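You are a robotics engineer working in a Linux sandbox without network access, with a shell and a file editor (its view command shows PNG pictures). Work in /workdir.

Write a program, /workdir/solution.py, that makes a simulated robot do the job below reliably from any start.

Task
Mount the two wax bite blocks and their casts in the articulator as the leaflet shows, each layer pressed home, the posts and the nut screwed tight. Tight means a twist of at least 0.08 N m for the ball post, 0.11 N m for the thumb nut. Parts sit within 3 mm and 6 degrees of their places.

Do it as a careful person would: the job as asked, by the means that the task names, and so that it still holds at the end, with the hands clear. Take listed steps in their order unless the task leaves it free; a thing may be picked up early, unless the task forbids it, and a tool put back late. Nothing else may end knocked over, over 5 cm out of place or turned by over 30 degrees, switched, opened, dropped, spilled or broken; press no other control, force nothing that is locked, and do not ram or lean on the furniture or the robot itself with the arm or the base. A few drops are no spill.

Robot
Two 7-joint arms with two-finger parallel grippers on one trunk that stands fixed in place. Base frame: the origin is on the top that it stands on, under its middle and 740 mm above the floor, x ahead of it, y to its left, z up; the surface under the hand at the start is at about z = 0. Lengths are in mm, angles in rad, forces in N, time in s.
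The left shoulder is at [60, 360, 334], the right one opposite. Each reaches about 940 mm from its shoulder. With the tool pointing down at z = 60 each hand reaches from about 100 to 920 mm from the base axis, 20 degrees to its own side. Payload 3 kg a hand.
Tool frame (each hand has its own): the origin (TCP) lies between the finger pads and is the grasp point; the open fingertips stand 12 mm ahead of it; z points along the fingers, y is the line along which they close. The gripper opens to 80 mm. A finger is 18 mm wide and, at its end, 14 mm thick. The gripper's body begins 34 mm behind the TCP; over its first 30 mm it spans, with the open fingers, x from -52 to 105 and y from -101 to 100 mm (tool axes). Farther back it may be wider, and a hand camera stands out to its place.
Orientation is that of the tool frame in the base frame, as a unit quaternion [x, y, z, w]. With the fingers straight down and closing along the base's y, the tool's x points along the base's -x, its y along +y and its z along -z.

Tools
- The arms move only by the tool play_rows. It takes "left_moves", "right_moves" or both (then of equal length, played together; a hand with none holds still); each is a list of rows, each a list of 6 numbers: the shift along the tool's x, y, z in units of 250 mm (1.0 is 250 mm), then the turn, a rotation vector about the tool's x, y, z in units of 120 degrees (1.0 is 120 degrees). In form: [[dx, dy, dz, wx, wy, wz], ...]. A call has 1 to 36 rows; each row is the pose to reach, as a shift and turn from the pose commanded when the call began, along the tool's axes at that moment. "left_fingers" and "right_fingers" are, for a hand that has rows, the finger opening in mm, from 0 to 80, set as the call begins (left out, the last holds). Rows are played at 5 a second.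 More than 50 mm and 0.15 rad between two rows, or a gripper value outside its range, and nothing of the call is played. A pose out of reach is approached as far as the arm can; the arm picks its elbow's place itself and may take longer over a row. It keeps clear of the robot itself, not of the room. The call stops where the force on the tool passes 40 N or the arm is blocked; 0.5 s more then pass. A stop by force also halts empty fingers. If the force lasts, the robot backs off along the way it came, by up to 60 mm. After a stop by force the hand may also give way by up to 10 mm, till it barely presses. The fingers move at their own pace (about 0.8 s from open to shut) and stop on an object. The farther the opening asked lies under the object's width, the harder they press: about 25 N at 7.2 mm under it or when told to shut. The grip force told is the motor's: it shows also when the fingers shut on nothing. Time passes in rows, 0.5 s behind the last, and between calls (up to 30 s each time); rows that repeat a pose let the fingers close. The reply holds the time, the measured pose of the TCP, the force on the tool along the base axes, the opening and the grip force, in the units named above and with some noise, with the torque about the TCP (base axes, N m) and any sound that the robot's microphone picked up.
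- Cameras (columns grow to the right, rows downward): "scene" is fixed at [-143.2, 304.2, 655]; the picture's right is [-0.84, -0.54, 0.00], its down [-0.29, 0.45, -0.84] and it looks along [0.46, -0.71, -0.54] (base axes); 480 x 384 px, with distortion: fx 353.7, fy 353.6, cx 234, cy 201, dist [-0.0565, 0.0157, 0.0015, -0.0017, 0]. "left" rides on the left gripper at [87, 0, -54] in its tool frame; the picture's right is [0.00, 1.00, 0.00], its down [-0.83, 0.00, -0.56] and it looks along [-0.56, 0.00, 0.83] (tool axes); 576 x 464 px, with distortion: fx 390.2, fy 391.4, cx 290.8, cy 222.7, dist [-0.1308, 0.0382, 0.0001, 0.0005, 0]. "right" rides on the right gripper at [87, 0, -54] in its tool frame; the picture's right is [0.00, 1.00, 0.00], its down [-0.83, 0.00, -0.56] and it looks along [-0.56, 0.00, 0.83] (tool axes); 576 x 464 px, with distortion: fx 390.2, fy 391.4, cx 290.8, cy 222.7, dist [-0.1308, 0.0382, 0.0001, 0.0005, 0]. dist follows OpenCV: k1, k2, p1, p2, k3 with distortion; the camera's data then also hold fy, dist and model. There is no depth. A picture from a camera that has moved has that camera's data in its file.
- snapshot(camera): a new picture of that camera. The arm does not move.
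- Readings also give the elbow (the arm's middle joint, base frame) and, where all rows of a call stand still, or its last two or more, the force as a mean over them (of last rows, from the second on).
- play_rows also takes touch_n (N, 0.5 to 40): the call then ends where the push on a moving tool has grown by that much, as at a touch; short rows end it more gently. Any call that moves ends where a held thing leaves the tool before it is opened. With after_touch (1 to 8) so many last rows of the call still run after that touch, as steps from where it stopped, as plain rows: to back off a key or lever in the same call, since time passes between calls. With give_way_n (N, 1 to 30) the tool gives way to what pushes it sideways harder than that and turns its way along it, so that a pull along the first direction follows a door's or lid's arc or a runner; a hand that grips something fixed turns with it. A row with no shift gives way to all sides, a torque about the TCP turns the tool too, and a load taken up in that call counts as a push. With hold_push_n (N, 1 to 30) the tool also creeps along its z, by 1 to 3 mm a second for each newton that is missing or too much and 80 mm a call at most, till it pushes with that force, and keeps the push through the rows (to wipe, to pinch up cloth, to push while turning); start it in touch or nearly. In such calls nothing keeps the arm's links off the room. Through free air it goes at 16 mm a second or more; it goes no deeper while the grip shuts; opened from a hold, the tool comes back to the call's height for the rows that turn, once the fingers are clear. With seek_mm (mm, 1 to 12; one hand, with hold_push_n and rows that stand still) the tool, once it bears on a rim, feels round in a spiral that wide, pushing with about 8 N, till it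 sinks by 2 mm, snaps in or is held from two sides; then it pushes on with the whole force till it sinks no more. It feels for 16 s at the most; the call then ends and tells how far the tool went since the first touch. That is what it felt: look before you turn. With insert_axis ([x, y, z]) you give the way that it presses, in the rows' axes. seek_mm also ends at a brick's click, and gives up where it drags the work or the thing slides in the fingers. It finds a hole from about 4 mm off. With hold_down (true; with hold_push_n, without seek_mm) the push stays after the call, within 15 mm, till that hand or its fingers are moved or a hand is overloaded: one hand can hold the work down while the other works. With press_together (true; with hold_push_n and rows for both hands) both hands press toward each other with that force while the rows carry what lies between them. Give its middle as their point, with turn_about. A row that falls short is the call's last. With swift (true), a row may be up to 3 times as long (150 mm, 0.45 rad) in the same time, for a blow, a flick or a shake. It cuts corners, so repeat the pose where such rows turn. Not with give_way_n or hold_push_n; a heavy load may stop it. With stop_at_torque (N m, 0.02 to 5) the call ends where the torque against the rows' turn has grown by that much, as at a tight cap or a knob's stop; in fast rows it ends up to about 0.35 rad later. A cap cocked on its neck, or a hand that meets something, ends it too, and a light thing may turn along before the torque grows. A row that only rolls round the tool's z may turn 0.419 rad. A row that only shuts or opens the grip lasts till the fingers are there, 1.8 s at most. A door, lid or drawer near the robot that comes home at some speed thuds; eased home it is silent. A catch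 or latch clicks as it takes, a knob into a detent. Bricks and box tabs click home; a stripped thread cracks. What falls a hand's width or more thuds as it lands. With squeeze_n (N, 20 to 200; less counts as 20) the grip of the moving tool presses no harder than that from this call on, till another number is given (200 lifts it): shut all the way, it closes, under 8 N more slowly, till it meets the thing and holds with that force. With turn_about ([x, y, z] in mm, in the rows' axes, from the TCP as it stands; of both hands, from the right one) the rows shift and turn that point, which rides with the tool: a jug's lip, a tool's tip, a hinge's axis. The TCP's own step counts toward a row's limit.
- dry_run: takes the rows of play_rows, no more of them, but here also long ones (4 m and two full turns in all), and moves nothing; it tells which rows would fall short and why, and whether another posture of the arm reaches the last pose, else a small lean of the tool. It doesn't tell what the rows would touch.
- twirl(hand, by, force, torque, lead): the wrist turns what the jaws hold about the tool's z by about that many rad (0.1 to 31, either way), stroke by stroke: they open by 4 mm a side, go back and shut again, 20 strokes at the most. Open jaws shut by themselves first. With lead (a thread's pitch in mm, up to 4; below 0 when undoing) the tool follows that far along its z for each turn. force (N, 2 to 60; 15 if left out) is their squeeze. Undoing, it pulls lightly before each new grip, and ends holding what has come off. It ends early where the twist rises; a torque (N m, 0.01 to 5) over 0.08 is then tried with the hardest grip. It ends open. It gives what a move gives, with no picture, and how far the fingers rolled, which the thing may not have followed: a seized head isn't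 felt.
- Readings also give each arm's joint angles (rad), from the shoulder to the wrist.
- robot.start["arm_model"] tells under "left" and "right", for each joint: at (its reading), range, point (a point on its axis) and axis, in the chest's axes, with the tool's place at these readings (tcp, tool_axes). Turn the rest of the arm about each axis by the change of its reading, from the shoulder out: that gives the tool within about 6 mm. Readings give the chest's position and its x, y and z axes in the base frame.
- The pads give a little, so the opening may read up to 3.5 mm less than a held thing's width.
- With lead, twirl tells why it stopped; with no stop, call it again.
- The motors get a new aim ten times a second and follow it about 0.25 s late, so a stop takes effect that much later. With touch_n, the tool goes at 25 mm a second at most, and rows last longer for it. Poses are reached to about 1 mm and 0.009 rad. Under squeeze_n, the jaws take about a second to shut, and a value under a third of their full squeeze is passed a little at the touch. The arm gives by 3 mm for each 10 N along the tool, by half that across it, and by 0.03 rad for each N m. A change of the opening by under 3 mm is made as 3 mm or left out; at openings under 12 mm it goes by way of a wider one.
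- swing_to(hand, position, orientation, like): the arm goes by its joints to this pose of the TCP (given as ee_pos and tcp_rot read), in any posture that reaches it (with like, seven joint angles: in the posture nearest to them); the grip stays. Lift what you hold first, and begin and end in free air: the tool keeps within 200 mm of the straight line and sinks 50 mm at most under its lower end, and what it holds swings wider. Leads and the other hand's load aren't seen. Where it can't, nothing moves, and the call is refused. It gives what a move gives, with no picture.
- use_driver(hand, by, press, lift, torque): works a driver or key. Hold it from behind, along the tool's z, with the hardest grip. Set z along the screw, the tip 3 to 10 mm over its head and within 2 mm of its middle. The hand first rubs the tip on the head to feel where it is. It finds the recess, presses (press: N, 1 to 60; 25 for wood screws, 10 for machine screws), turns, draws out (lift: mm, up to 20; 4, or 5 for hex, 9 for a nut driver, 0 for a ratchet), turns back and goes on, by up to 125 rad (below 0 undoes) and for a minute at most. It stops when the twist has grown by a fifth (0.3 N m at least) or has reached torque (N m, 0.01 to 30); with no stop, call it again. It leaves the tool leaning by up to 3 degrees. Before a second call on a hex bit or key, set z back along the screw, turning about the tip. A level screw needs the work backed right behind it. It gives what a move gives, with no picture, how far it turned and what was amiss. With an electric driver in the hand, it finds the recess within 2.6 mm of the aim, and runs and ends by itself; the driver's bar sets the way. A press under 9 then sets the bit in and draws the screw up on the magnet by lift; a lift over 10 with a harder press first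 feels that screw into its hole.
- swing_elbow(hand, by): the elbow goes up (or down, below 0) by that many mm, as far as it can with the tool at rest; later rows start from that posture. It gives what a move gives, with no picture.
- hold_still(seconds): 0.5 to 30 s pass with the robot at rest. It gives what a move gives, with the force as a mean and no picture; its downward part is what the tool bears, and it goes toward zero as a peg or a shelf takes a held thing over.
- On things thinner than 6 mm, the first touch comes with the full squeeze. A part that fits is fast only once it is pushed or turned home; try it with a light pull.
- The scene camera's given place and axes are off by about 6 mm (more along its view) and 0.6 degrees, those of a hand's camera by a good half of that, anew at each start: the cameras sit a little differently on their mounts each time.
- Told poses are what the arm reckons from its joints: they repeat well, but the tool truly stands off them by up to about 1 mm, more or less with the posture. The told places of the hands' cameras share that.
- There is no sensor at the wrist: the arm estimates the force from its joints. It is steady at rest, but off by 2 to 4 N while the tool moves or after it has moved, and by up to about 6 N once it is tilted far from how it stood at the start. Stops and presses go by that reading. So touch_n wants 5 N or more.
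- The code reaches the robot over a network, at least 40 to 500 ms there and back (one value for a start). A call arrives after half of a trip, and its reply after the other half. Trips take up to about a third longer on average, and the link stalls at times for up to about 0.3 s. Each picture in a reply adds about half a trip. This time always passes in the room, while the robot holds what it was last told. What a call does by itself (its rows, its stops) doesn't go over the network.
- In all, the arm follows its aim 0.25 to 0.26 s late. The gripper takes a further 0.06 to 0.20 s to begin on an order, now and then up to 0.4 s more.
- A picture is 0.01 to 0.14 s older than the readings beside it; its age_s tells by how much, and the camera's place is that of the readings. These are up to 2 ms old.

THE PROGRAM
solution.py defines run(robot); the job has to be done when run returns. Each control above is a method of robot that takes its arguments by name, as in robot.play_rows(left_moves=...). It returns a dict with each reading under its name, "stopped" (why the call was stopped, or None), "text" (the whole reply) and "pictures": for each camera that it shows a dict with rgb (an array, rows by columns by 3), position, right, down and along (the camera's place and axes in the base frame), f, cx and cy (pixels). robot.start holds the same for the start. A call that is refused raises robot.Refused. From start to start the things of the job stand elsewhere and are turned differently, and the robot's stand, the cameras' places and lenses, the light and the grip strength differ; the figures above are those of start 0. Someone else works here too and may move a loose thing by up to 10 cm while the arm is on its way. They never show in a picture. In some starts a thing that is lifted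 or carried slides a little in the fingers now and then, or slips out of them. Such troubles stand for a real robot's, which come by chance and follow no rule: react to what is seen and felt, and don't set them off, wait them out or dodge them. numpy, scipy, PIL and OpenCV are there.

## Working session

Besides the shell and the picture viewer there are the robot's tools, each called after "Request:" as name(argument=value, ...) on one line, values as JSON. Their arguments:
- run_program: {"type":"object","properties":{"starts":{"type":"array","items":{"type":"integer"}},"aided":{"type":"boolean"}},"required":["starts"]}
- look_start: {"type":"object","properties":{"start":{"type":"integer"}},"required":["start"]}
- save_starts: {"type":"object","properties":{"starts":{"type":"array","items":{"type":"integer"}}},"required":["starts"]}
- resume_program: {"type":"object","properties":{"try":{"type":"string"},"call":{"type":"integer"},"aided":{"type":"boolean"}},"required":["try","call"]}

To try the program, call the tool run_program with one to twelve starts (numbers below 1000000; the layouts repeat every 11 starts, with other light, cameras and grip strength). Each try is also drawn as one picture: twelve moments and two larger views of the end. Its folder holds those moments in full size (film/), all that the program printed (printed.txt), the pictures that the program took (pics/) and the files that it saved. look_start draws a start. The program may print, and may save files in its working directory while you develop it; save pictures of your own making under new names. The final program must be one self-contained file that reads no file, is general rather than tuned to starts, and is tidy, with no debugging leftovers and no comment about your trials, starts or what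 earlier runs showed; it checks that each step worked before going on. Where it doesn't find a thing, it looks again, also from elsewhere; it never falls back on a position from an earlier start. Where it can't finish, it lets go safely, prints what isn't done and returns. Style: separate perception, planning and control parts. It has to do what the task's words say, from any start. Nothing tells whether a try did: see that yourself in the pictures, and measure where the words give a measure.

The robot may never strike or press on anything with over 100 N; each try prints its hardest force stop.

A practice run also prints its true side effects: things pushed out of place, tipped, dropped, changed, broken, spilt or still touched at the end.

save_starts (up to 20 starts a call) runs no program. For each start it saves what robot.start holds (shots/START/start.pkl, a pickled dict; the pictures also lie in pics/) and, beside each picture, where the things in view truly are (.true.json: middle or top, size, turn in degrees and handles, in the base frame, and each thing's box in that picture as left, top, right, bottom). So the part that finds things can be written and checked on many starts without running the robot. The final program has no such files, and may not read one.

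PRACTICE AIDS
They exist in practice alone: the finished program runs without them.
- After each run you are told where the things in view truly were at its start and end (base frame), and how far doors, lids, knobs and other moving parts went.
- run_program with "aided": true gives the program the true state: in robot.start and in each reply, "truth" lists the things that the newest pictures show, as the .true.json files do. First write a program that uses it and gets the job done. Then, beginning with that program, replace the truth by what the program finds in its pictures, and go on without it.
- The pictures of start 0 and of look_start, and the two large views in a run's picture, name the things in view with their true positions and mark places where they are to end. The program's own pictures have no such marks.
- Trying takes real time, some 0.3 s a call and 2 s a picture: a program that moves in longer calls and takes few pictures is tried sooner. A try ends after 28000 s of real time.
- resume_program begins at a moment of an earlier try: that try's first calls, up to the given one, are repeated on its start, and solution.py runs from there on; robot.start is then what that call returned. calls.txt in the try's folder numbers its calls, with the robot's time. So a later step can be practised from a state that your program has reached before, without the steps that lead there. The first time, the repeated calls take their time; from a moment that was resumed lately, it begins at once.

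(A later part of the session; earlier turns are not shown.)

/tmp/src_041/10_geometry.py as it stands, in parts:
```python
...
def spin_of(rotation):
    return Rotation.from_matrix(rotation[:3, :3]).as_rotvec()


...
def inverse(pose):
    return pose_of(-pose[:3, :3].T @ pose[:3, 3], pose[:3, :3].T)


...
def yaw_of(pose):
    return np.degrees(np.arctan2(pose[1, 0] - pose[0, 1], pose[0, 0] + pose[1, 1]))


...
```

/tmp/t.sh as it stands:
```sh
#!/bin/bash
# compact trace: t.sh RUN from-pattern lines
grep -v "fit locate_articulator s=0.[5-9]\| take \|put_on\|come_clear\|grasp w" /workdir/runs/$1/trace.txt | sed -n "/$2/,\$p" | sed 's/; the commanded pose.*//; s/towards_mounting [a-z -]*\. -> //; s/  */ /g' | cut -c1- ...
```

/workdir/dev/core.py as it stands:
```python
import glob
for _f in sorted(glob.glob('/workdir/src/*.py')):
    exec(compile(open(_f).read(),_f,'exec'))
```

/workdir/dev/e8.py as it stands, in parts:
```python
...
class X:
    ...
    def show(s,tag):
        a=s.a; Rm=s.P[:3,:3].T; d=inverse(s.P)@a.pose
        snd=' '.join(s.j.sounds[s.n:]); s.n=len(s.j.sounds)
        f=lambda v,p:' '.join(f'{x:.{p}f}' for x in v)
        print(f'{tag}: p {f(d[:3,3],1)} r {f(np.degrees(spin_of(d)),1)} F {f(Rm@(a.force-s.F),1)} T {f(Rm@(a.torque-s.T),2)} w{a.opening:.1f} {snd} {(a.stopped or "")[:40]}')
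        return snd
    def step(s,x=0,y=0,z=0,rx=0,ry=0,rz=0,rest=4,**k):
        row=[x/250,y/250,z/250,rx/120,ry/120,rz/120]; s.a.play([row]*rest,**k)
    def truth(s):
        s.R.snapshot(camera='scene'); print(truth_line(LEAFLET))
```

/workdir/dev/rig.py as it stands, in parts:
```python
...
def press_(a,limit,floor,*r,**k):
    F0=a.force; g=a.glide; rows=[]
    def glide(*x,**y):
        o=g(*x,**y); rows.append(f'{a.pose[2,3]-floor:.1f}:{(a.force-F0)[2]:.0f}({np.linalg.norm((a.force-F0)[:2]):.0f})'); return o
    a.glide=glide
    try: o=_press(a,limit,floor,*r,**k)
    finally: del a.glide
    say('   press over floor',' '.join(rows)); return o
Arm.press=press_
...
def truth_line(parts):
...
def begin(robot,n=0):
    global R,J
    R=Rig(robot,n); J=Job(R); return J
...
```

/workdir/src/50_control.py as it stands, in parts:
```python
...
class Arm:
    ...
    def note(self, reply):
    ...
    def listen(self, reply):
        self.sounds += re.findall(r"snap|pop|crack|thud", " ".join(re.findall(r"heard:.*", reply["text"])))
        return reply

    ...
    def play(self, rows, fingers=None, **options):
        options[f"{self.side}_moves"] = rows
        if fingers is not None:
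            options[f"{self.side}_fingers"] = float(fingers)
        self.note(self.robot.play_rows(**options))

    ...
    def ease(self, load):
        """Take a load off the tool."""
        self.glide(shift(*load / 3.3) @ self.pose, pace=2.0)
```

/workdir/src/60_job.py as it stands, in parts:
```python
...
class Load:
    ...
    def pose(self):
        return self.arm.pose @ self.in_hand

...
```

```bash
cd /workdir; for s in 52 53 54 56 57 58; do echo "== $s"; grep -E "=====|heard|rock_home|turning|torque asked|TRUE|SETB|inspect" runs/043_start$s/trace.txt | sed -n '/===== incisal table/,/===== incisal pin/p' | sed 's/; the commanded.*//; s/  */ /g; s/^\[\([0-9]*\) [0-9]*s\] */\1:/; s/inspect \([a-z]\)[a-z -]*/i\1/; s/===== /#/; s/! heard: //; s/rock_home.*->/ROCK/; s/| fingers rolled: /r/; s/| strokes: /s/; s/| stopped: it has come off.*/OFF/; s/.*torque asked.*/TIGHT/; s/TRUE.*horb/T horb/; s/| posp.*topa/topa/; s/turning thumb nut . ->//' | tr '\n' ';' | cut -c1-1500; echo; done
```

```text
== 52
498:#incisal table;560:snap;564:ii[ 0.1 -0.2 -0. 111. 0.7];564:T horb -0,-0,-0 y0 | palb -0,-0,-0 y0 | keyc 0,-0,1 y0 | blup 0,-0,0 y0 | posp -1,0,-0 | posp -1,-0,-0 | inct -0,-0,-0 loose 1;564:#top arm;601:it[ 0.1 -0.2 -0. 0.3 0.1];601:T horb -0,-0,-0 y0 | palb -0,-0,-0 y0 | keyc 0,-0,1 y0 | blup 0,-0,0 y0 topa 0,-1,0 y0 loose 1;601:#thumb nut;627:it[ 0.2 0.5 6.6 109.5 0.7];627: (r w26 y250 t0 r0, 80);630:it[ 0.2 0.7 7.1 -0.1 0.7];640:snap;648:pop;680:pop;681:snap r1.396 s2;705:pop;706:snap r1.396 s2;735:pop;736:snap r1.396 s2;760:pop;761:snap r1.396 s2;TIGHT;773:it[-0.4 1.1 1.6 -0.8 1.5];773:T horb -0,-1,-0 y-1 | palb -2,-0,-0 y-4 | keyc -1,0,-0 y-4 | blup -1,0,-1 y-4 topa -0,-1,-1 y1 | thun -1,0,-1 loose 1;773:#incisal pin;

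== 53
418:#incisal table;431:SETBACK the left arm cannot get there;452:snap;456:ii[ 0. -0.2 0.2 0.3 0.5];456:T horb -1,-0,0 y-1 | palb 0,-0,0 y2 | keyc -0,-0,1 y0 | blup -1,-0,0 y0 | posp 0,-0,0 | posp 0,0,0 | inct -0,-0,0 loose 1;456:#top arm;492:it[ 0.3 0.4 -0.1 -0.1 0.2];492:T horb -1,-0,0 y-1 | palb 0,-0,0 y2 | keyc -0,-0,1 y0 | blup -1,-0,0 y-1 topa -0,0,0 y0 loose 1;492:#thumb nut;518:it[ -0.1 -0.2 6.7 -39.6 0.7];518: (l w26 y290 t0 r0, 80);521:it[-0.2 -0.3 6.7 -0. 0.8];526:pop;527:snap r1.396 s2;661:snap;667:pop, pop;TIGHT;670:it[-0.6 0.9 1.4 -1.1 1.8];670:T horb 0,-1,-1 y0 | palb 0,-0,0 y3 | keyc -0,-0,-0 y0 | blup -1,-0,-0 y0 topa -0,-1,-2 y1 | thun -1,-0,-0 loose 1;670:#incisal pin;

== 54
411:#incisal table;436:snap;440:ii[ 0.7 1.7 -1.1 149.5 0.5];440:T horb -1,-2,-1 y0 | palb -1,-2,-0 y2 | keyc -1,-2,-0 y-1 | blup -1,-2,1 y-1 | posp 0,-0,-0 | posp 0,0,-0 | inct -1,-0,-0 loose 1;440:#top arm;451:SETBACK the top arm was held back as it was lifted;451:SETBACK the top arm slipped out of the fingers;468:#top arm;505:it[ 0.3 -0.7 -1. 0.1 0.4];505:T horb -1,-2,-1 y0 | palb -1,-2,-0 y2 | keyc -1,-2,-0 y-1 | blup -0,-2,0 y-1 topa -0,-2,0 y0 loose 1;505:#thumb nut;532:it[ 0. -0.4 6.8 -58.7 0.2];532: (l w26 y290 t0 r0, 80);535:it[-0.3 -0.5 6.5 -0. 0.5];561:pop r1.047 s1 OFF;562:snap;569:pop, pop, pop, snap;570:snap, snap;572:ROCK 10;TIGHT;680:it[-0.9 0.8 1. -0.5 2.1];680:T horb -1,-0,-1 y-4 t1 | palb 0,-0,-0 y-1 t1 | keyc -0,-0,-0 y-4 t1 | blup -0,-1,-1 y-4 t1 topa -0,-1,-2 y0 t1 | thun -0,-1,-1 t1 loose 1;680:#incisal pin;

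== 56
341:#incisal table;366:snap;370:ii[ -0.2 -0.2 -0.6 128.9 0.1];370:T horb 0,-0,-1 y0 | palb 0,-0,-0 y0 | keyc 1,0,-0 y0 | blup 1,0,-1 y0 | posp 0,-0,-0 | posp 0,-1,-0 | inct 0,-0,-0 loose 0;370:#top arm;408:it[-0.3 -0.5 0. -0.2 0.2];408:T horb 0,-0,-1 y0 | palb 0,-0,-0 y0 | keyc 1,0,-0 y0 | blup 1,0,-1 y0 topa -0,-1,-1 y0 loose 0;408:#thumb nut;434:it[ 0. 0.2 6.5 60.1 0.2];434: (l w26 y280 t0 r0, 80);437:it[0.2 0.5 6.6 0.1 1.2];442:pop, pop;443:snap r1.396 s2;465:ROCK 80;490:pop;491:snap;492:ROCK 80;508:snap;509:pop;510:ROCK 0;529:snap;531:pop;531:ROCK 30;533:pop, snap;549:pop;550:pop, snap, snap;557:ROCK 80;583:ROCK 80;606:pop, pop | stopped in row 4 (left hand): the force on the tool passed its limit at 40 N (the readings are from after the stop);607:snap, snap;609:snap;609:ROCK 80;618:pop;640:ROCK 80;649:pop;650:snap r1.396 s2;689:pop;690:snap r1.396 s2;699:pop;700:snap r1.396 s2;704:pop, pop;705:snap, snap r1.396 s2;739:pop, pop;740:snap, snap r1.396 s2;744:pop, pop;745:snap, snap r1.396 s2;760:snap r1.396 s2;TIGHT;767:it[-0.8 0.6 0.9 0.1 1.7];773:ib[-1.3 5. -1. -5. 0.5];781:pop, snap;783:ib[-0.4 4.8 -1.6 -9.2 0.4];787:ib[ -0.2 4. -3.3 -10.5 0.5];804:pop | stopped in row 2 (left hand): the force on the tool passed its limit at 46 N (the readings are from after the stop);805:snap;806:ib[ -0. 4. -2.6 -10.6 0.6];806:SETBACK the thumb nut is not down on its seat;822:#thumb nut;822: (l w26 y110 t0 r0, 80);827:it[-0.7 -0.2 0.5 -0.1 0.9];TIGHT;835:it[-0.8 -0.6 0.7 -1. 1.3];835:T 

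== 57
391:#incisal table;416:snap;420:ii[ 0.2 -0.1 0.5 19.2 0.1];420:T horb -1,-1,-1 y0 | palb -1,-1,-0 y0 | keyc -1,0,-0 y0 | blup -1,0,-1 y0 | posp 0,0,-0 | posp 0,-0,-0 | inct 1,-0,-0 loose 0;420:#top arm;458:it[ 0.1 -0.1 0.1 0.4 0.3];458:T horb -1,-1,-1 y0 | palb -1,-1,-0 y0 | keyc -1,0,-0 y0 | blup -1,0,-1 y0 topa -1,-0,-1 y0 loose 0;458:#thumb nut;484:it[ -0.5 -0.2 6.4 -170.8 1. ];484: (l w26 y110 t0 r0, 80);486:it[-0.4 -0.2 6.4 -0. 1. ];492:pop r1.047 s1 OFF;510:snap;511:pop;512:ROCK 40;525:snap;527:ROCK 0;529:pop;543:snap;545:pop;545:ROCK 0;561:snap;562:pop;563:ROCK 0;579:snap;581:pop;581:ROCK 0;597:snap;598:pop;599:ROCK 0;616:snap;618:ROCK 0;620:pop;631:snap;633:ROCK 0;635:pop;637:snap;648:pop r0.367 s1 OFF;TIGHT;736:it[-1.2 -0.7 -0.1 0.4 0.6];740:ib[-2.5 -0.1 -0.3 -5. 0.4];756:ib[-2.4 -0.1 -0.7 -4.8 0.5];759:ib[-1.6 5.9 -1.7 -7.5 0.8];777:ib[-0.7 5.3 -1.4 -8.1 0.7];777:SETBACK the thumb nut is not down on its seat;793:#thumb nut;793: (l w26 y280 t0 r0, 80);798:it[-0.8 -0. 0.8 0.4 1.7];TIGHT;806:it[-0.7 0.3 1. 0.7 2. ];806:T horb -1,-0,-1 y-5 t1 | palb -2,-0,-0 y-5 t1 | keyc -2,-1,-1 y-5 t1 | blup -2,-1,-1 y-5 t1 topa -1,-0,-2 y-1 t1 | thun -2,-1,-1 t1 loose 1;806:#incisal pin;

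== 58
410:#incisal table;437:snap;441:ii[ -0.2 0.3 -0.1 128.9 0.3];441:T horb 0,-1,-1 y1 | palb 0,-2,-0 y1 | keyc -0,-1,-0 y0 | blup -0,-1,-1 y0 | posp 0,-0,-0 | posp -0,-0,-0 | inct -0,-0,-0 loose 0;441:#top arm;479:it[-0.6 -0.7 -0.6 -0.2 0.2];479:T horb 0,-1,-1 y1 | palb 0,-2,-0 y1 | keyc -0,-1,-0 y0 | blup -0,-1,-1 y0 topa -1,-2,-1 y0 loose 0;479:#thumb nut;505:it[ 0.1 -0.9 6.9 89.9 1.2];505: (l w26 y80 t0 r0, 80);508:it[ 0.6 -0.6 6.5 0. 0.9];518:pop;532:snap;533:pop;534:ROCK 10;536:snap;541:pop;543:pop, snap;549:pop;550:snap;559:ROCK 80;563:pop;564:snap r1.396 s2;578:pop | stopped in row 2 (left hand): the force on the tool passed its limit at 40 N (the readings are from after the stop);579:snap;586:ROCK 80;590:pop;591:snap r1.396 s2;599:pop, snap;609:ROCK 80;628:snap;629:pop;630:ROCK 20;646:snap;647:pop;648:ROCK 0;663:snap;665:pop;665:ROCK 0;685:snap;687:pop;687:ROCK 40;TIGHT;799:it[-0.6 -1.4 0.3 -0.2 0.6];803:ib[-0.5 -1.9 -0.8 -3. 0.6];820:ib[-0.6 -1.2 -0.7 -3.2 0.6];825:ib[-0.1 -0.2 -2.3 -1.9 0.6];845:ib[-0. 0.5 -0.1 -0.2 0.7];845:T horb -1,-0,-1 y-5 t1 | palb -1,-0,-0 y-3 t1 | keyc -1,-1,-1 y-3 t1 | blup -0,-1,-1 y-3 t1 topa -0,-1,-2 y0 t1 | thun -0,-2,-1 t1 loose 1;845:#incisal pin;
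```

```bash
cd /workdir; cat dev/e8.py; for s in 55 56 57 58 59 53 52 54; do echo "== $s"; grep -E "=====|heard|press over" runs/043_start$s/trace.txt | sed -n '1,/first ball post/p' | grep -A1 heard | grep "press over" | sed 's/press over floor//; s/.* \([^ ]* [^ ]* [^ ]*\)$/\1/' | tr '\n' '|'; echo; done; /tmp/t.sh 043_start57 "===== blue" 12; grep -c refused runs/043_start57/trace.txt; grep -n refused runs/043_start57/trace.txt | head -5
```

```text
import sys; sys.path.insert(0,'/workdir/dev')
from rig import *
import rig
class X:
    def __init__(s,robot,side):
        s.j=begin(robot); s.a=s.j.arms[side]; s.R=rig.R; s.n=0; s.zero()
    def still(s,t=0.6): s.a.note(s.R.hold_still(seconds=t))
    def zero(s): s.still(); a=s.a; s.P=a.pose; s.F=a.force; s.T=a.torque
    def show(s,tag):
        a=s.a; Rm=s.P[:3,:3].T; d=inverse(s.P)@a.pose
        snd=' '.join(s.j.sounds[s.n:]); s.n=len(s.j.sounds)
        f=lambda v,p:' '.join(f'{x:.{p}f}' for x in v)
        print(f'{tag}: p {f(d[:3,3],1)} r {f(np.degrees(spin_of(d)),1)} F {f(Rm@(a.force-s.F),1)} T {f(Rm@(a.torque-s.T),2)} w{a.opening:.1f} {snd} {(a.stopped or "")[:40]}')
        return snd
    def step(s,x=0,y=0,z=0,rx=0,ry=0,rz=0,rest=4,**k):
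        row=[x/250,y/250,z/250,rx/120,ry/120,rz/120]; s.a.play([row]*rest,**k)
    def truth(s):
        s.R.snapshot(camera='scene'); print(truth_line(LEAFLET))
== 55
4.4:12(2) 4.4:16(2) 3.3:18(3)|5.3:10(2) 5.1:13(2) 4.2:14(3)|5.9:-0(2) 5.1:-1(0) 3.6:-0(3)|3.7:-1(2) 2.6:0(2) 1.9:2(4)|5.1:0(2) 4.3:1(1) 3.3:1(2)|4.3:10(1) 4.2:13(0) 3.1:14(2)|
== 56
4.4:11(2) 4.3:13(4) 3.5:12(1)|4.1:10(1) 4.1:11(2) 3.0:12(2)|5.5:1(2) 4.3:1(2) 3.1:-0(2)|5.5:1(1) 4.5:2(1) 2.9:2(1)|4.2:1(1) 4.0:3(1) 3.2:4(3)|4.0:11(3) 3.9:13(3) 3.1:13(3)|
== 57
4.3:16(2) 4.2:18(3) 3.0:18(2)|4.7:10(1) 3.9:12(2) 3.4:14(3)|5.8:0(2) 4.8:0(2) 4.1:4(3)|5.2:-1(1) 4.6:-0(0) 3.3:1(2)|4.7:2(1) 4.4:5(2) 3.4:6(3)|9.8:12(3) 9.7:13(2) 9.0:16(1)|
== 58
4.3:8(3) 4.2:10(1) 3.0:11(2)|4.6:12(2) 4.2:13(1) 3.8:15(1)|5.2:-0(0) 4.5:1(0) 3.1:0(1)|4.8:0(2) 3.5:-1(1) 2.3:1(2)|5.7:0(2) 4.6:1(2) 3.5:2(3)|7.8:0(1) 6.8:0(2) 5.6:-1(1)|10.1:10(1) 10.0:11(2) 9.0:14(2)|
== 59
3.5:15(1) 3.4:18(2) 2.2:20(3)|5.4:10(2) 5.3:13(1) 4.6:14(2)|4.3:1(2) 3.4:2(3) 2.2:2(3)|4.6:1(3) 4.2:4(4) 4.1:6(2)|5.3:1(1) 5.2:1(1) 3.7:3(2)|4.6:6(0) 4.6:9(1) 2.8:9(0)|
== 53
3.9:16(1) 3.8:17(1) 3.0:18(1)|4.4:16(1) 4.2:17(1) 3.4:19(1)|5.6:0(1) 5.0:2(1) 4.9:5(1)|6.0:1(2) 5.2:2(2) 4.8:5(4)|6.0:2(1) 5.8:3(1) 4.7:4(2)|5.2:14(1) 4.1:15(1) 3.2:16(1)|
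== 52
4.7:7(1) 4.5:10(2) 3.6:12(2)|4.7:14(2) 4.4:16(1) 3.8:17(2)|5.6:0(1) 4.4:2(1) 3.0:2(3)|5.3:2(1) 4.9:4(2) 0.3:-4(2)|5.7:-0(1) 5.0:1(1) 3.9:1(0)|6.7:0(0) 5.8:1(0) 4.4:1(1)|3.6:12(3) 3.5:15(2) 2.6:16(1)|
== 54
4.0:14(4) 3.8:15(2) 2.9:14(0)|4.0:13(2) 3.8:16(1) 3.2:16(1)|5.5:-0(1) 5.0:1(1) 3.4:-1(2)|3.5:1(2) 3.4:5(2) 2.1:4(2)|4.5:0(1) 4.2:2(1) 3.6:3(2)|9.5:5(1) 9.5:7(2) 9.6:8(1)|
[189 357s] ===== blue-topped plate
[189 357s] <blue-topped plate 1.2 l w72 y120 t0 r0 > l w72 y120 t0 r0 @[ 262.9 -170.7 108.5 -89.4 0. ]>
[193 368s] fit locate s=0.88 n=436 d=[-0.6 1.7 0. -0.1 0. 0.1]
[202 385s] fit measure_held s=0.81 n=673 d=[ 0.3 -0.4 -0.3 0.1 0.1 0.5]
[217 407s] press over floor 8.6:0(1) 7.4:0(1) 6.1:1(1) 4.8:1(1) 4.6:4(1) 4.6:6(0) 4.5:8(1) 4.5:11(0) 3.8:13(1) 3.8:16(2) 3.7:18(2) 3.7:21(4)
[218 409s] lower [ 263.7 -170.6 125.1 -27.6 179.7] -> 0.74
[221 414s] fit locate s=0.84 n=431 d=[-0.7 -0.1 0.2 -0.5 0. 0.3]
[221 414s] inspect blue-topped plate [ 0. -0.2 1.4 0.2 0.3]
[221 414s] push_home blue-topped plate 29
[221 414s] push blue-topped plate . -> l w0 y270 t0 r0
[225 424s] fit locate s=0.90 n=395 d=[ 0.1 0.6 -0.1 0.7 0.1 -0.2]
[225 424s] inspect blue-topped plate [-0. 0.2 1.1 -0.3 0.4]
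0
```

```bash
cd /workdir; /tmp/t.sh 043_start56 "===== blue" 10; grep -n refused runs/043_start56/trace.txt | head -3; cat > solution.py <<'E'
import sys; sys.path.insert(0,'/workdir/dev')
from e8 import *
def run(robot):
    x=X(robot,'left'); x.truth(); x.show('0')
    def until(tag,n,**k):
        for i in range(n):
            x.step(**k)
            if x.show(tag): return i+1
        return n
    n=until('twist',8,rz=1); x.truth()
    for i in range(n): x.step(rz=-1); x.show('back')
    x.truth()
    n=until('pull',8,z=-0.4); 
    for i in range(n): x.step(z=0.4); x.show('back')
    x.truth()
E
```

```text
[165 295s] ===== blue-topped plate
[165 295s] <blue-topped plate 0.0 l w58 y0 t0 r0 > l w58 y0 t0 r0 @[ 257.8 -171. 108.8 -93.1 0. ]>
[170 303s] fit locate s=0.88 n=394 d=[-0.1 -0.4 0.6 -0. -0. -0.1]
[179 320s] fit measure_held s=0.71 n=577 d=[ 0.9 -0.2 0.3 0. -0.1 0.1]
[192 337s] ! heard: snap
[192 337s] press over floor 7.6:1(1) 6.4:1(1) 5.3:1(2) 4.3:1(1) 4.2:4(1) 4.1:6(0) 4.0:9(1) 4.0:11(3) 3.9:13(3) 3.1:13(3)
[193 338s] lower [ 257.6 -171.9 125.2 135.1 179.9] -> 0.12
[196 344s] fit locate s=0.79 n=395 d=[ 0.9 -0.6 -0.2 -0.2 0.5 -0.2]
[196 344s] inspect blue-topped plate [-0. 0.4 -0. 0.1 0.2]
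[196 344s] TRUE whip 1,0,-0 y0 | horc -0,-0,-0 y0 | horb 0,-0,-1 y0 | palb 0,-0,-0 y0 | keyc 1,1,-0 y0 | blup 1,1,-1 y0 loose 0
```

Request:
resume_program(try="043_start56", call=193, aided=true)

```text
start 56: the program ran to its end; ended at 380 s after 31 calls; force stops 0; side effects: ar up plate is still touched; picture: runs/044_start56/film.png
truly, at the start (base frame, mm): articulator base middle [254.0, -170.0, 12.0], turned -93.0 degrees; articulator top arm middle [475.0, -162.0, 9.0], turned 0.0 degrees; incisal pin middle [399.0, -375.0, 69.0], turned -78.0 degrees; white-topped mounting plate middle [216.0, -39.0, 13.0], turned -92.0 degrees; horseshoe master cast middle [317.0, -34.0, 14.0], turned -95.0 degrees; horseshoe bite block middle [418.0, -25.0, 10.0], turned -84.0 degrees; palate bite block middle [205.0, -299.0, 10.0], turned -110.0 degrees; keyed master cast middle [321.0, -295.0, 13.0], turned -88.0 degrees; blue-topped mounting plate middle [410.0, -295.0, 19.0], turned -89.0 degrees; ball post middle [295.0, -397.0, 64.0], turned 102.0 degrees; ball post middle [349.0, -386.0, 64.0], turned 102.0 degrees; incisal table middle [150.0, 20.0, 7.0], turned 93.0 degrees; thumb nut middle [430.0, 44.0, 8.0], turned 108.0 degrees; bite leaflet middle [642.0, -160.0, 133.0], turned -90.0 degrees; orange towel middle [251.0, -583.0, 18.0], its own corners [[272.0, -569.0, 3.0], [321.0, -685.0, 12.0], [185.0, -613.0, 6.0], [235.0, -440.0, 3.0]], 34% lying open; post holder middle [349.0, -386.0, 17.0], turned -78.0 degrees
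truly, at the end (base frame, mm): articulator base middle [253.0, -170.0, 12.0], turned -94.0 degrees; articulator top arm middle [475.0, -162.0, 9.0], turned 0.0 degrees; incisal pin middle [399.0, -375.0, 69.0], turned -78.0 degrees; white-topped mounting plate middle [258.0, -170.0, 26.0], turned -94.0 degrees; horseshoe master cast middle [257.0, -170.0, 47.0], turned -93.0 degrees; horseshoe bite block middle [252.0, -170.0, 64.0], turned -93.0 degrees; blue-topped mounting plate middle [258.0, -170.0, 127.0], turned -93.0 degrees; ball post middle [295.0, -397.0, 64.0], turned 102.0 degrees; ball post middle [349.0, -386.0, 64.0], turned 102.0 degrees; thumb nut middle [430.0, 44.0, 8.0], turned 108.0 degrees; post holder middle [349.0, -386.0, 17.0], turned -78.0 degrees; knock-out disc middle [435.0, 130.0, 4.0], turned -90.0 degrees; bite leaflet middle [642.0, -160.0, 133.0], turned -90.0 degrees; orange towel middle [251.0, -583.0, 18.0], its own corners [[272.0, -569.0, 3.0], [321.0, -685.0, 12.0], [185.0, -613.0, 6.0], [235.0, -440.0, 3.0]], 34% lying open
-0.90 w57.5  
twist: p 0.2 -0.2 -0.1 r 0.2 -0.2 4.1 F -0.3 -0.1 0.9 T -0.07 -0.08 -0.29 w57.5  
twist: p 0.5 -0.4 -0.1 r 0.0 -0.2 4.9 F -0.6 -0.3 0.8 T 0.12 0.17 -0.35 w57.5 pop 
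whip 1,0,0 y1 | horc -0,-0,0 y1 | horb 0,-0,-1 y1 | palb 0,-0,0 y1 | keyc -0,-0,-0 y-4 | blup -0,-0,-0 y-4 | posp 159,42,-7 | posp 259,42,-7 | inct -182,-53,-13 | topa -26,216,-120 y94 | thun -226,157,-136 | incp 194,223,-20 t3
back: p 0.4 -0.3 -0.1 r 0.0 -0.2 4.5 F 0.6 -0.9 -0.4 T -0.00 0.20 -0.12 w57.5  
back: p 0.4 -0.5 -0.1 r -0.1 -0.2 3.4 F -1.2 0.7 1.3 T 0.20 0.11 -0.16 w57.5  
back: p -0.0 -0.6 0.1 r 0.1 0.1 2.5 F -0.7 0.3 0.1 T 0.21 0.10 -0.05 w57.5  
back: p 0.3 -0.5 0.1 r 0.2 -0.2 1.5 F -1.9 0.7 -0.1 T 0.29 0.05 -0.02 w57.5  
back: p 0.2 -0.7 0.1 r -0.0 -0.3 0.3 F -0.5 1.7 0.3 T 0.25 -0.27 -0.14 w57.5  
whip 1,0,0 y1 | horc -0,-0,0 y1 | horb 0,-0,-1 y1 | palb 0,-0,0 y1 | keyc -0,-0,-0 y1 | blup 1,0,-0 y1 | posp 159,42,-7 | posp 259,42,-7 | inct -182,-53,-13 | topa -26,216,-120 y94 | thun -226,157,-136 | incp 194,223,-20 t3
pull: p 0.2 -0.7 0.1 r -0.0 -0.3 0.3 F -0.4 1.6 0.2 T 0.26 -0.28 -0.15 w57.5  
pull: p 0.5 -0.5 0.1 r 0.1 -0.2 0.2 F -0.4 1.1 2.0 T 0.45 -0.34 -0.14 w57.5  
pull: p 0.5 -0.5 0.1 r 0.1 -0.2 0.2 F -0.4 1.0 2.0 T 0.44 -0.32 -0.13 w57.5  
pull: p 0.5 -0.5 0.1 r 0.1 -0.2 0.2 F -0.5 1.1 2.0 T 0.45 -0.33 -0.14 w57.5  
pull: p 0.5 -0.5 0.1 r 0.2 -0.2 0.2 F -0.6 1.2 4.7 T 0.45 -0.35 -0.12 w57.5  
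pull: p 0.5 -0.5 0.1 r 0.2 -0.2 0.2 F -0.5 1.2 4.8 T 0.45 -0.35 -0.14 w57.5  
pull: p 0.5 -0.5 -0.3 r 0.2 -0.2 0.2 F -0.6 1.5 6.6 T 0.45 -0.36 -0.13 w57.5  
pull: p 0.5 -0.5 -0.3 r 0.2 -0.2 0.2 F -0.6 1.5 6.6 T 0.45 -0.37 -0.12 w57.5  
back: p 0.5 -0.5 -0.3 r 0.2 -0.2 0.2 F -0.5 1.6 6.6 T 0.44 -0.39 -0.13 w57.5  
back: p 0.5 -0.5 0.1 r 0.2 -0.2 0.2 F -0.5 1.2 5.9 T 0.39 -0.36 -0.10 w57.5  
back: p 0.5 -0.5 0.1 r 0.2 -0.2 0.2 F -0.6 1.2 5.9 T 0.42 -0.36 -0.11 w57.5  
back: p 0.4 -0.5 0.1 r 0.2 -0.2 0.2 F -0.4 1.1 4.8 T 0.42 -0.35 -0.11 w57.5  
back: p 0.4 -0.5 0.1 r 0.2 -0.2 0.2 F 0.2 1.0 2.0 T 0.45 -0.32 -0.11 w57.5  
back: p 0.4 -0.5 0.1 r 0.2 -0.2 0.2 F 0.2 0.9 2.1 T 0.43 -0.34 -0.11 w57.5  
back: p 0.3 -0.4 0.1 r 0.2 -0.2 0.2 F 1.0 0.5 -0.0 T 0.42 -0.30 -0.11 w57.5  
back: p 0.3 -0.4 0.1 r 0.2 -0.2 0.2 F 0.8 0.5 -0.1 T 0.44 -0.28 -0.09 w57.5  
whip 1,0,0 y1 | horc -0,-0,0 y1 | horb 0,-0,-1 y1 | palb 0,-0,0 y1 | keyc -0,-0,-0 y1 | blup -0,-0,-0 y1 | posp 159,42,-7 | posp 259,42,-7 | inct -182,-53,-13 | topa -26,216,-120 y94 | thun -226,157,-136 | incp 194,223,-20 t3
```

```bash
cd /workdir; head -7 runs/044_start56/printed.txt | cut -c1-130; cat runs/044_start56/trace.txt | cut -c1-200; grep -h -o "heard: [a-z, ]*" runs/04[34]*/trace.txt | tr ',' '\n' | sed 's/heard://; s/ //g' | sort | uniq -c
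```

```text
whip 1,0,-0 y0 | horc -0,-0,-0 y0 | horb 0,-0,-1 y0 | palb 0,-0,-0 y0 | keyc 1,1,-0 y0 | blup 1,1,-1 y0 | posp 161,38,-7 | posp 26
0: p 0.0 0.0 0.0 r 0.0 0.0 0.0 F 0.0 0.0 0.0 T 0.00 0.00 0.00 w57.5  
twist: p 0.1 -0.0 -0.1 r 0.0 -0.0 0.5 F -0.2 -0.2 0.0 T 0.14 -0.12 -0.38 w57.5  
twist: p 0.1 -0.0 -0.1 r -0.0 -0.2 0.8 F -0.3 -0.2 0.1 T 0.20 -0.10 -0.73 w57.5  
twist: p 0.2 -0.0 -0.1 r -0.0 -0.3 1.7 F -0.5 -0.5 0.2 T 0.17 0.01 -0.90 w57.5  
twist: p 0.2 -0.2 -0.1 r 0.2 -0.2 4.1 F -0.3 -0.1 0.9 T -0.07 -0.08 -0.29 w57.5  
twist: p 0.5 -0.4 -0.1 r 0.0 -0.2 4.9 F -0.6 -0.3 0.8 T 0.12 0.17 -0.35 w57.5 pop 
[7 348s]    ! heard: pop
     84 pop
    131 snap
      2 thud
```

```bash
cd /workdir; cat > dev/e8.py <<'E'
import sys; sys.path.insert(0,'/workdir/dev')
from rig import *
import rig
O=open('x.txt','w',buffering=1)
class X:
    def __init__(s,robot,side,parts=LEAFLET[2:6]):
        s.j=begin(robot); s.a=s.j.arms[side]; s.R=rig.R; s.n=0; s.parts=parts; s.zero()
    def still(s,t=0.6): s.a.note(s.R.hold_still(seconds=t))
    def zero(s): s.still(); a=s.a; s.P=a.pose; s.F=a.force; s.T=a.torque
    def state(s):
        a=s.a; Rm=s.P[:3,:3].T; d=inverse(s.P)@a.pose
        snd=' '.join(s.j.sounds[s.n:]); s.n=len(s.j.sounds)
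        return np.r_[d[:3,3],np.degrees(spin_of(d))],np.r_[Rm@(a.force-s.F),Rm@(a.torque-s.T)],snd
    def show(s,tag):
        p,F,snd=s.state(); f=lambda v,p:' '.join(f'{x:.{p}f}' for x in v)
        print(f'{tag}: p {f(p,1)} F {f(F[:3],1)} T {f(F[3:],2)} w{s.a.opening:.1f} {snd} {(s.a.stopped or "")[:40]}',file=O)
        return snd
    def step(s,x=0,y=0,z=0,rx=0,ry=0,rz=0,rest=3,**k):
        row=[x/250,y/250,z/250,rx/120,ry/120,rz/120]; s.a.play([row]*rest,**k)
    def go(s,n,axis,d,stop='',limit=99):
        i='x y z rx ry rz'.split().index(axis); out=[]
        for k in range(n):
            s.step(**{axis:d}); p,F,snd=s.state(); out.append(f'{p[i]:.1f}:{F[i]:.{1 if i<3 else 2}f}'+(f' {snd.upper()}' if snd else ''))
            if (stop and stop in snd) or s.a.stopped or F[i]*-np.sign(d)>limit: break
        print(f'{axis}{d:+}',' '.join(out),(s.a.stopped or '')[:40],file=O); return k+1
    def say(s,*a): print(*a,file=O)
    def truth(s):
        s.a.listen(s.R.snapshot(camera='scene')); print('  T',truth_line(s.parts),file=O)
E
cat > solution.py <<'E'
import sys; sys.path.insert(0,'/workdir/dev')
from e8 import *
def run(robot):
    x=X(robot,'left')
    n=x.go(14,'z',-0.8,'pop'); x.go(2,'z',-0.8); x.truth(); x.go(n+2,'z',0.8); x.go(12,'z',0.8,'snap',12); x.truth(); x.a.ease(x.a.force-x.F); x.show('eased')
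    n=x.go(10,'rz',0.7,'pop'); x.truth(); x.go(n,'rz',-0.7); x.truth(); n=x.go(12,'z',1,'snap',25); x.a.ease(x.a.force-x.F); x.show('eased')
    n=x.go(14,'z',-0.8,'pop'); x.go(2,'z',-0.8); x.truth(); x.go(n+2,'z',0.8); x.go(12,'z',0.8,'snap',12); x.truth(); x.a.ease(x.a.force-x.F); x.show('eased')
    for ax,d in (('x',.5),('y',.5)):
        n=x.go(12,ax,d,'pop',20); x.truth(); x.go(n,ax,-d); x.show('back'); x.truth()
E
```

```text
(no output)
```

Request:
resume_program(try="043_start56", call=193, aided=true)

```text
start 56: the program ran to its end; ended at 515 s after 145 calls; force stops 0; side effects: ar up plate is still touched; picture: runs/045_start56/film.png
truly, at the start (base frame, mm): articulator base middle [254.0, -170.0, 12.0], turned -93.0 degrees; articulator top arm middle [475.0, -162.0, 9.0], turned 0.0 degrees; incisal pin middle [399.0, -375.0, 69.0], turned -78.0 degrees; white-topped mounting plate middle [216.0, -39.0, 13.0], turned -92.0 degrees; horseshoe master cast middle [317.0, -34.0, 14.0], turned -95.0 degrees; horseshoe bite block middle [418.0, -25.0, 10.0], turned -84.0 degrees; palate bite block middle [205.0, -299.0, 10.0], turned -110.0 degrees; keyed master cast middle [321.0, -295.0, 13.0], turned -88.0 degrees; blue-topped mounting plate middle [410.0, -295.0, 19.0], turned -89.0 degrees; ball post middle [295.0, -397.0, 64.0], turned 102.0 degrees; ball post middle [349.0, -386.0, 64.0], turned 102.0 degrees; incisal table middle [150.0, 20.0, 7.0], turned 93.0 degrees; thumb nut middle [430.0, 44.0, 8.0], turned 108.0 degrees; bite leaflet middle [642.0, -160.0, 133.0], turned -90.0 degrees; orange towel middle [251.0, -583.0, 18.0], its own corners [[272.0, -569.0, 3.0], [321.0, -685.0, 12.0], [185.0,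 -613.0, 6.0], [235.0, -440.0, 3.0]], 34% lying open; post holder middle [349.0, -386.0, 17.0], turned -78.0 degrees
truly, at the end (base frame, mm): articulator base middle [253.0, -170.0, 12.0], turned -93.0 degrees; articulator top arm middle [475.0, -162.0, 9.0], turned 0.0 degrees; incisal pin middle [399.0, -375.0, 69.0], turned -78.0 degrees; white-topped mounting plate middle [258.0, -171.0, 26.0], turned -93.0 degrees; horseshoe master cast middle [257.0, -170.0, 47.0], turned -93.0 degrees; horseshoe bite block middle [251.0, -168.0, 63.0], turned -95.0 degrees; palate bite block middle [252.0, -167.0, 84.0], turned -94.0 degrees; keyed master cast middle [257.0, -168.0, 100.0], turned -94.0 degrees; blue-topped mounting plate middle [258.0, -168.0, 127.0], turned -94.0 degrees; ball post middle [295.0, -397.0, 64.0], turned 102.0 degrees; ball post middle [349.0, -386.0, 64.0], turned 102.0 degrees; thumb nut middle [430.0, 44.0, 8.0], turned 108.0 degrees; post holder middle [349.0, -386.0, 17.0], turned -78.0 degrees; knock-out disc middle [435.0, 130.0, 4.0], turned -90.0 degrees; bite leaflet middle [642.0, -160.0, 133.0], turned -90.0 degrees; orange towel middle [251.0, -583.0, 18.0], its own corners [[272.0, -569.0, 3.0], [321.0, -685.0, 12.0], [185.0, -613.0, 6.0], [235.0, -440.0, 3.0]], 34% lying open
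```

```bash
cd /workdir; cat $(ls -d runs/*_start56 | tail -1)/x.txt
```

```text
z-0.8 -0.1:2.1 -0.1:2.1 -0.1:4.6 -0.1:6.6 -1.5:5.7 POP 
z-0.8 -1.9:6.7 -2.6:6.6 
  T horb 0,-0,2 y-1 | palb 0,-0,3 y0 | keyc -0,-0,3 y0 | blup -0,-0,2 y0
z+0.8 -2.2:6.0 -1.8:5.4 -1.7:4.4 0.3:5.0 0.3:4.2 0.3:1.5 0.3:-0.7 
z+0.8 0.3:-2.9 0.3:-3.0 0.3:-5.3 0.3:-7.5 0.4:-9.7 0.4:-11.8 POP 0.2:-11.9 SNAP 
  T horb 0,-0,-1 y0 | palb 0,-0,-0 y0 | keyc -0,-0,-0 y0 | blup 1,0,-1 y0
eased: p 0.6 -0.4 0.1 -0.2 -0.2 0.1 F -1.4 0.1 -3.6 T -0.05 -0.19 0.03 w57.5  
rz+0.7 0.8:-0.07 1.5:-0.06 2.5:-0.29 3.0:-0.22 3.5:-0.14 4.5:-0.03 4.9:-0.15 5.8:-0.08 6.1:-0.11 7.0:-0.04 
  T horb -2,-1,-1 y-7 | palb -2,-1,-0 y-7 | keyc -1,-1,-0 y-7 | blup -1,-0,-1 y-7
rz-0.7 6.6:-0.09 5.8:-0.11 5.4:0.00 4.5:-0.04 4.2:-0.05 3.2:0.03 2.6:0.04 1.9:-0.10 1.1:0.04 0.3:0.07 
  T horb -1,-1,-1 y-1 | palb -1,-1,-0 y0 | keyc -0,-0,-0 y0 | blup -0,-0,-1 y0
z+1 0.2:-3.2 0.3:-6.1 0.3:-8.5 0.3:-9.6 0.3:-12.6 0.3:-14.1 0.3:-16.2 0.3:-18.5 0.4:-20.5 0.6:-22.7 0.6:-22.5 1.2:-23.5 
eased: p 0.6 -1.0 1.2 -0.4 -0.9 0.2 F -5.7 2.5 -7.2 T 0.11 -0.32 -0.09 w57.5  
z-0.8 1.2:-5.7 1.2:-3.9 1.3:-2.2 1.3:-2.1 1.3:-0.2 1.2:1.4 1.2:3.3 1.3:4.8 1.3:4.7 1.0:6.4 0.6:8.7 0.6:8.7 -0.9:8.7 -1.4:8.5 
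z-0.8 -2.5:8.7 -3.2:8.7 
  T horb -4,-3,3 y-1 t1 | palb -4,-3,4 y-1 t1 | keyc -4,-2,4 y0 t1 | blup -4,-2,3 y0 t1
z+0.8 -2.2:8.5 -1.8:8.2 -1.2:7.5 -0.8:7.1 1.0:6.4 1.0:6.5 1.2:4.8 1.3:1.9 1.3:2.0 1.3:-0.1 1.3:-2.2 1.0:-4.4 1.1:-4.3 1.1:-6.5 1.2:-7.9 1.2:-9.9 
z+0.8 1.2:-9.9 1.3:-12.1 
  T horb -2,-3,-1 y-1 | palb -2,-3,-0 y-1 | keyc -2,-2,-0 y-1 | blup -2,-2,-1 y-1
eased: p 2.1 -2.9 1.3 -0.1 -0.2 0.3 F -0.8 0.1 -5.8 T 0.28 -0.04 -0.10 w57.5  
x+0.5 2.4:-3.3 2.7:-4.6 2.8:-4.4 2.9:-4.9 3.8:-5.3 3.9:-5.0 4.7:-5.8 5.2:-5.8 5.3:-5.6 7.0:-3.9 POP 
  T horb -4,-3,-2 y-2 t2 | palb -6,-4,-1 y-1 t2 | keyc -6,-2,-1 y-1 t2 | blup -7,-2,-2 y-1 t2
x-0.5 7.1:-4.0 7.0:-2.5 6.6:-0.4 6.5:-0.7 6.4:0.1 5.1:1.3 4.9:0.6 4.7:0.2 4.7:-0.0 3.5:1.9 
back: p 3.5 -2.9 1.5 -0.1 0.1 0.3 F 1.9 0.4 -5.2 T 0.39 0.11 -0.09 w57.5  
  T horb -3,-3,-1 y-2 | palb -4,-3,-0 y-1 | keyc -3,-2,-0 y-1 | blup -3,-2,-1 y-1
y+0.5 -2.9:-0.4 -2.8:-0.3 -2.6:-2.1 -2.5:-3.6 -2.1:-4.9 -2.0:-4.7 -1.8:-5.3 -1.7:-5.2 -0.7:-5.7 -0.7:-5.7 -0.2:-7.5 -0.2:-7.3 
  T horb -2,-1,-1 y-1 t1 | palb -3,-0,-0 y-1 t1 | keyc -2,1,-0 y-1 t1 | blup -2,1,-1 y-1
y-0.5 -0.1:-7.2 -0.2:-5.8 -0.2:-5.7 -0.4:-4.1 -0.4:-4.0 -0.5:-2.4 -0.6:-0.6 -0.6:-0.6 -0.6:1.1 -0.6:1.2 -0.9:2.5 -0.9:3.4 
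back: p 2.9 -0.9 1.6 -0.3 -0.3 0.2 F 0.2 3.4 -4.2 T 0.00 -0.21 0.09 w57.5  
  T horb -2,-1,-1 y-2 | palb -3,-0,-0 y-1 | keyc -2,-0,-0 y-1 | blup -2,-0,-1 y-1
```

```bash
cd /workdir; cat > solution.py <<'E'
import sys; sys.path.insert(0,'/workdir/dev')
from e8 import *
def run(robot):
    x=X(robot,'left')
    for h in (12,9,7,6,5,12):
        x.say('lift',h); x.go(h,'z',-1); x.truth(); x.go(h,'z',1); x.show('down'); x.truth()
E
```

```text
(no output)
```

Request:
resume_program(try="043_start56", call=193, aided=true)

```text
start 56: the program ran to its end; ended at 474 s after 115 calls; force stops 0; side effects: ar up plate is still touched; picture: runs/046_start56/film.png
truly, at the start (base frame, mm): articulator base middle [254.0, -170.0, 12.0], turned -93.0 degrees; articulator top arm middle [475.0, -162.0, 9.0], turned 0.0 degrees; incisal pin middle [399.0, -375.0, 69.0], turned -78.0 degrees; white-topped mounting plate middle [216.0, -39.0, 13.0], turned -92.0 degrees; horseshoe master cast middle [317.0, -34.0, 14.0], turned -95.0 degrees; horseshoe bite block middle [418.0, -25.0, 10.0], turned -84.0 degrees; palate bite block middle [205.0, -299.0, 10.0], turned -110.0 degrees; keyed master cast middle [321.0, -295.0, 13.0], turned -88.0 degrees; blue-topped mounting plate middle [410.0, -295.0, 19.0], turned -89.0 degrees; ball post middle [295.0, -397.0, 64.0], turned 102.0 degrees; ball post middle [349.0, -386.0, 64.0], turned 102.0 degrees; incisal table middle [150.0, 20.0, 7.0], turned 93.0 degrees; thumb nut middle [430.0, 44.0, 8.0], turned 108.0 degrees; bite leaflet middle [642.0, -160.0, 133.0], turned -90.0 degrees; orange towel middle [251.0, -583.0, 18.0], its own corners [[272.0, -569.0, 3.0], [321.0, -685.0, 12.0],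 [185.0, -613.0, 6.0], [235.0, -440.0, 3.0]], 34% lying open; post holder middle [349.0, -386.0, 17.0], turned -78.0 degrees
truly, at the end (base frame, mm): articulator base middle [253.0, -170.0, 12.0], turned -93.0 degrees; articulator top arm middle [475.0, -162.0, 9.0], turned 0.0 degrees; incisal pin middle [399.0, -375.0, 69.0], turned -78.0 degrees; white-topped mounting plate middle [258.0, -171.0, 26.0], turned -93.0 degrees; horseshoe master cast middle [257.0, -170.0, 47.0], turned -93.0 degrees; horseshoe bite block middle [251.0, -169.0, 64.0], turned -94.0 degrees; palate bite block middle [252.0, -169.0, 84.0], turned -93.0 degrees; keyed master cast middle [257.0, -170.0, 100.0], turned -93.0 degrees; blue-topped mounting plate middle [258.0, -170.0, 127.0], turned -93.0 degrees; ball post middle [295.0, -397.0, 64.0], turned 102.0 degrees; ball post middle [349.0, -386.0, 64.0], turned 102.0 degrees; thumb nut middle [430.0, 44.0, 8.0], turned 108.0 degrees; post holder middle [349.0, -386.0, 17.0], turned -78.0 degrees; knock-out disc middle [435.0, 130.0, 4.0], turned -90.0 degrees; bite leaflet middle [642.0, -160.0, 133.0], turned -90.0 degrees; orange towel middle [251.0, -583.0, 18.0], its own corners [[272.0, -569.0, 3.0], [321.0, -685.0, 12.0], [185.0, -613.0, 6.0], [235.0, -440.0, 3.0]], 34% lying open
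```

```bash
cd /workdir; cat $(ls -d runs/*_start56 | tail -1)/x.txt
```

```text
lift 12
z-1 -0.1:2.1 -0.1:4.4 -0.1:6.6 -1.7:7.1 POP -2.2:8.1 -2.9:7.9 -4.5:8.6 -5.3:8.7 -6.3:9.2 -7.0:9.0 -8.5:9.1 -9.4:8.7 
  T horb -1,-0,8 y-1 | palb -1,-0,9 y0 | keyc -0,-0,10 y0 | blup -0,-0,9 y0
z+1 -8.3:8.8 -7.0:8.4 -6.2:8.2 -5.5:7.7 -4.3:8.0 -3.2:7.7 -2.6:7.1 -1.6:6.6 0.1:7.6 0.3:5.6 0.3:2.9 0.3:0.6 
down: p 0.9 -0.3 0.3 0.1 0.1 -0.0 F 1.0 0.2 0.6 T 0.23 0.01 -0.11 w57.5  
  T horb -1,-0,-1 y-1 | palb -1,-0,-0 y0 | keyc -0,-0,-0 y0 | blup -0,-0,-1 y0
lift 9
z-1 0.3:2.6 0.3:5.1 -0.1:7.3 -1.6:7.1 -2.4:8.5 -3.1:8.5 -4.5:8.8 -5.4:8.9 -6.0:9.2 
  T horb 0,-0,5 y-1 | palb 0,-0,6 y0 | keyc -0,-0,6 y0 | blup -0,-0,5 y0
z+1 -5.6:8.9 -4.2:8.0 -3.6:7.9 -2.6:7.4 -1.6:5.7 -0.2:6.5 0.1:4.6 0.1:1.9 0.1:-0.4 
down: p 0.6 -0.3 0.1 0.1 0.1 -0.0 F 1.7 -1.9 -0.4 T 0.20 -0.19 -0.10 w57.5  
  T horb 0,-0,-1 y-1 | palb 0,-0,-0 y0 | keyc -0,-0,-0 y0 | blup -0,-0,-1 y0
lift 7
z-1 0.1:1.7 0.1:4.2 -0.3:6.1 -1.7:5.8 -2.2:7.2 -3.1:7.1 -4.5:7.9 
  T horb 0,-0,4 y-1 | palb 0,-0,4 y0 | keyc -0,-0,5 y0 | blup -0,-0,4 y0
z+1 -3.2:7.9 -3.0:7.5 -1.8:6.8 -0.9:4.5 -0.0:4.9 -0.0:2.5 -0.0:0.4 
down: p 0.6 -0.3 -0.0 0.1 0.1 -0.0 F 1.6 -2.2 0.4 T 0.12 -0.17 -0.16 w57.5  
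  T horb -1,-1,-1 y-1 | palb -1,-0,-0 y0 | keyc -0,-0,-0 y0 | blup -0,-0,-1 y0
lift 6
z-1 -0.0:2.2 -0.0:4.8 -0.4:7.3 -1.4:7.2 -2.3:8.2 -3.0:8.2 
  T horb 0,-0,2 y-1 | palb 0,-0,3 y0 | keyc -0,-0,3 y0 | blup -0,-0,2 y0
z+1 -2.4:8.3 -1.7:6.6 -0.1:7.5 0.2:5.5 0.2:2.7 0.2:0.6 
down: p 0.7 -0.3 0.2 0.1 0.1 -0.0 F 1.3 -1.6 0.6 T 0.16 -0.19 -0.21 w57.5  
  T horb 0,-0,-1 y-1 | palb 0,-0,-0 y0 | keyc -0,-0,-0 y0 | blup -0,-0,-1 y0
lift 5
z-1 0.2:2.6 0.2:5.2 -0.2:7.0 -1.6:6.4 -2.3:7.4 
  T horb 0,-0,1 y-1 | palb 0,-0,2 y0 | keyc -0,-0,3 y0 | blup -0,-0,2 y0
z+1 -1.8:7.2 -1.1:4.7 0.3:5.8 0.3:3.0 0.3:0.7 
down: p 0.7 -0.5 0.3 0.1 0.1 -0.0 F 1.4 -2.2 0.7 T 0.15 -0.18 -0.05 w57.5  
  T horb -1,-1,-1 y-1 | palb -1,-0,-0 y0 | keyc -0,-0,-0 y0 | blup -0,-0,-1 y0
lift 12
z-1 0.3:2.7 0.3:5.2 -0.0:7.2 -1.5:6.4 -2.2:7.5 -2.9:7.5 -4.4:7.6 -5.2:7.7 -6.3:7.7 -7.6:8.1 -8.3:7.8 -9.2:7.9 
  T horb 0,-1,8 y-1 | palb 0,-0,9 y0 | keyc -0,-0,9 y0 | blup -0,-0,8 y0
z+1 -8.3:8.0 -7.2:7.9 -6.5:7.9 -5.1:7.8 -4.6:7.5 -3.5:6.8 -2.7:6.6 -1.6:5.1 -1.1:3.0 0.2:4.0 0.2:1.8 0.2:-0.7 
down: p 1.0 -0.6 0.2 0.1 0.1 -0.0 F 1.3 -0.6 -0.7 T 0.18 -0.14 -0.20 w57.5  
  T horb -1,-1,-1 y-1 | palb -1,-0,-0 y0 | keyc -0,-0,-0 y0 | blup -0,-0,-1 y0
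```

```bash
cd /workdir; cat > solution.py <<'E'
import sys; sys.path.insert(0,'/workdir/dev')
from e8 import *
def run(robot):
    x=X(robot,'left'); a=x.a; x.say('tool x in base frame yaw',yaw_of(a.pose@DOWN))
    x.go(6,'z',-1); at=np.zeros(3)
    def dip(px,py,rz=0):
        nonlocal at
        d=np.array([px,py,rz])-at; at=at+d
        x.step(x=d[0],y=d[1],rz=d[2]); x.show(f'at {at} up'); a.play([[0,0,k/250,0,0,0] for k in (1,2,3,4,5,6,7,7,7)]); s=x.show('    down'); 
        a.play([[0,0,-k/250,0,0,0] for k in (2,4,6,7,7)]); return s
    for p in ((0,0),(-1,0),(-2,0),(-1,1),(0,1),(1,1),(1,0),(1,-1),(0,-1),(-1,-1),(-1,0,1.5),(-1,0,-1.5),(0,2),(0,-2),(2,0)): dip(*p)
E
```

```text
(no output)
```

Request:
resume_program(try="043_start56", call=193, aided=true)

```text
start 56: the program ran to its end; ended at 429 s after 52 calls; force stops 0; side effects: ar up plate is still touched; picture: runs/047_start56/film.png
truly, at the start (base frame, mm): articulator base middle [254.0, -170.0, 12.0], turned -93.0 degrees; articulator top arm middle [475.0, -162.0, 9.0], turned 0.0 degrees; incisal pin middle [399.0, -375.0, 69.0], turned -78.0 degrees; white-topped mounting plate middle [216.0, -39.0, 13.0], turned -92.0 degrees; horseshoe master cast middle [317.0, -34.0, 14.0], turned -95.0 degrees; horseshoe bite block middle [418.0, -25.0, 10.0], turned -84.0 degrees; palate bite block middle [205.0, -299.0, 10.0], turned -110.0 degrees; keyed master cast middle [321.0, -295.0, 13.0], turned -88.0 degrees; blue-topped mounting plate middle [410.0, -295.0, 19.0], turned -89.0 degrees; ball post middle [295.0, -397.0, 64.0], turned 102.0 degrees; ball post middle [349.0, -386.0, 64.0], turned 102.0 degrees; incisal table middle [150.0, 20.0, 7.0], turned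 93.0 degrees; thumb nut middle [430.0, 44.0, 8.0], turned 108.0 degrees; bite leaflet middle [642.0, -160.0, 133.0], turned -90.0 degrees; orange towel middle [251.0, -583.0, 18.0], its own corners [[272.0, -569.0, 3.0], [321.0, -685.0, 12.0], [185.0, -613.0, 6.0], [235.0, -440.0, 3.0]], 34% lying open; post holder middle [349.0, -386.0, 17.0], turned -78.0 degrees
truly, at the end (base frame, mm): articulator base middle [253.0, -170.0, 12.0], turned -93.0 degrees; articulator top arm middle [475.0, -162.0, 9.0], turned 0.0 degrees; incisal pin middle [399.0, -375.0, 69.0], turned -78.0 degrees; white-topped mounting plate middle [258.0, -171.0, 26.0], turned -93.0 degrees; horseshoe master cast middle [257.0, -170.0, 47.0], turned -93.0 degrees; horseshoe bite block middle [251.0, -168.0, 67.0], turned -94.0 degrees; palate bite block middle [251.0, -167.0, 87.0], turned -93.0 degrees; keyed master cast middle [257.0, -168.0, 104.0], turned -93.0 degrees; blue-topped mounting plate middle [258.0, -168.0, 130.0], turned -93.0 degrees; ball post middle [295.0, -397.0, 64.0], turned 102.0 degrees; ball post middle [349.0, -386.0, 64.0], turned 102.0 degrees; thumb nut middle [430.0, 44.0, 8.0], turned 108.0 degrees; post holder middle [349.0, -386.0, 17.0], turned -78.0 degrees; knock-out disc middle [435.0, 130.0, 4.0], turned -90.0 degrees; bite leaflet middle [642.0, -160.0, 133.0], turned -90.0 degrees; orange towel middle [251.0, -583.0, 18.0], its own corners [[272.0, -569.0, 3.0], [321.0, -685.0, 12.0], [185.0, -613.0, 6.0], [235.0, -440.0, 3.0]], 34% lying open
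```

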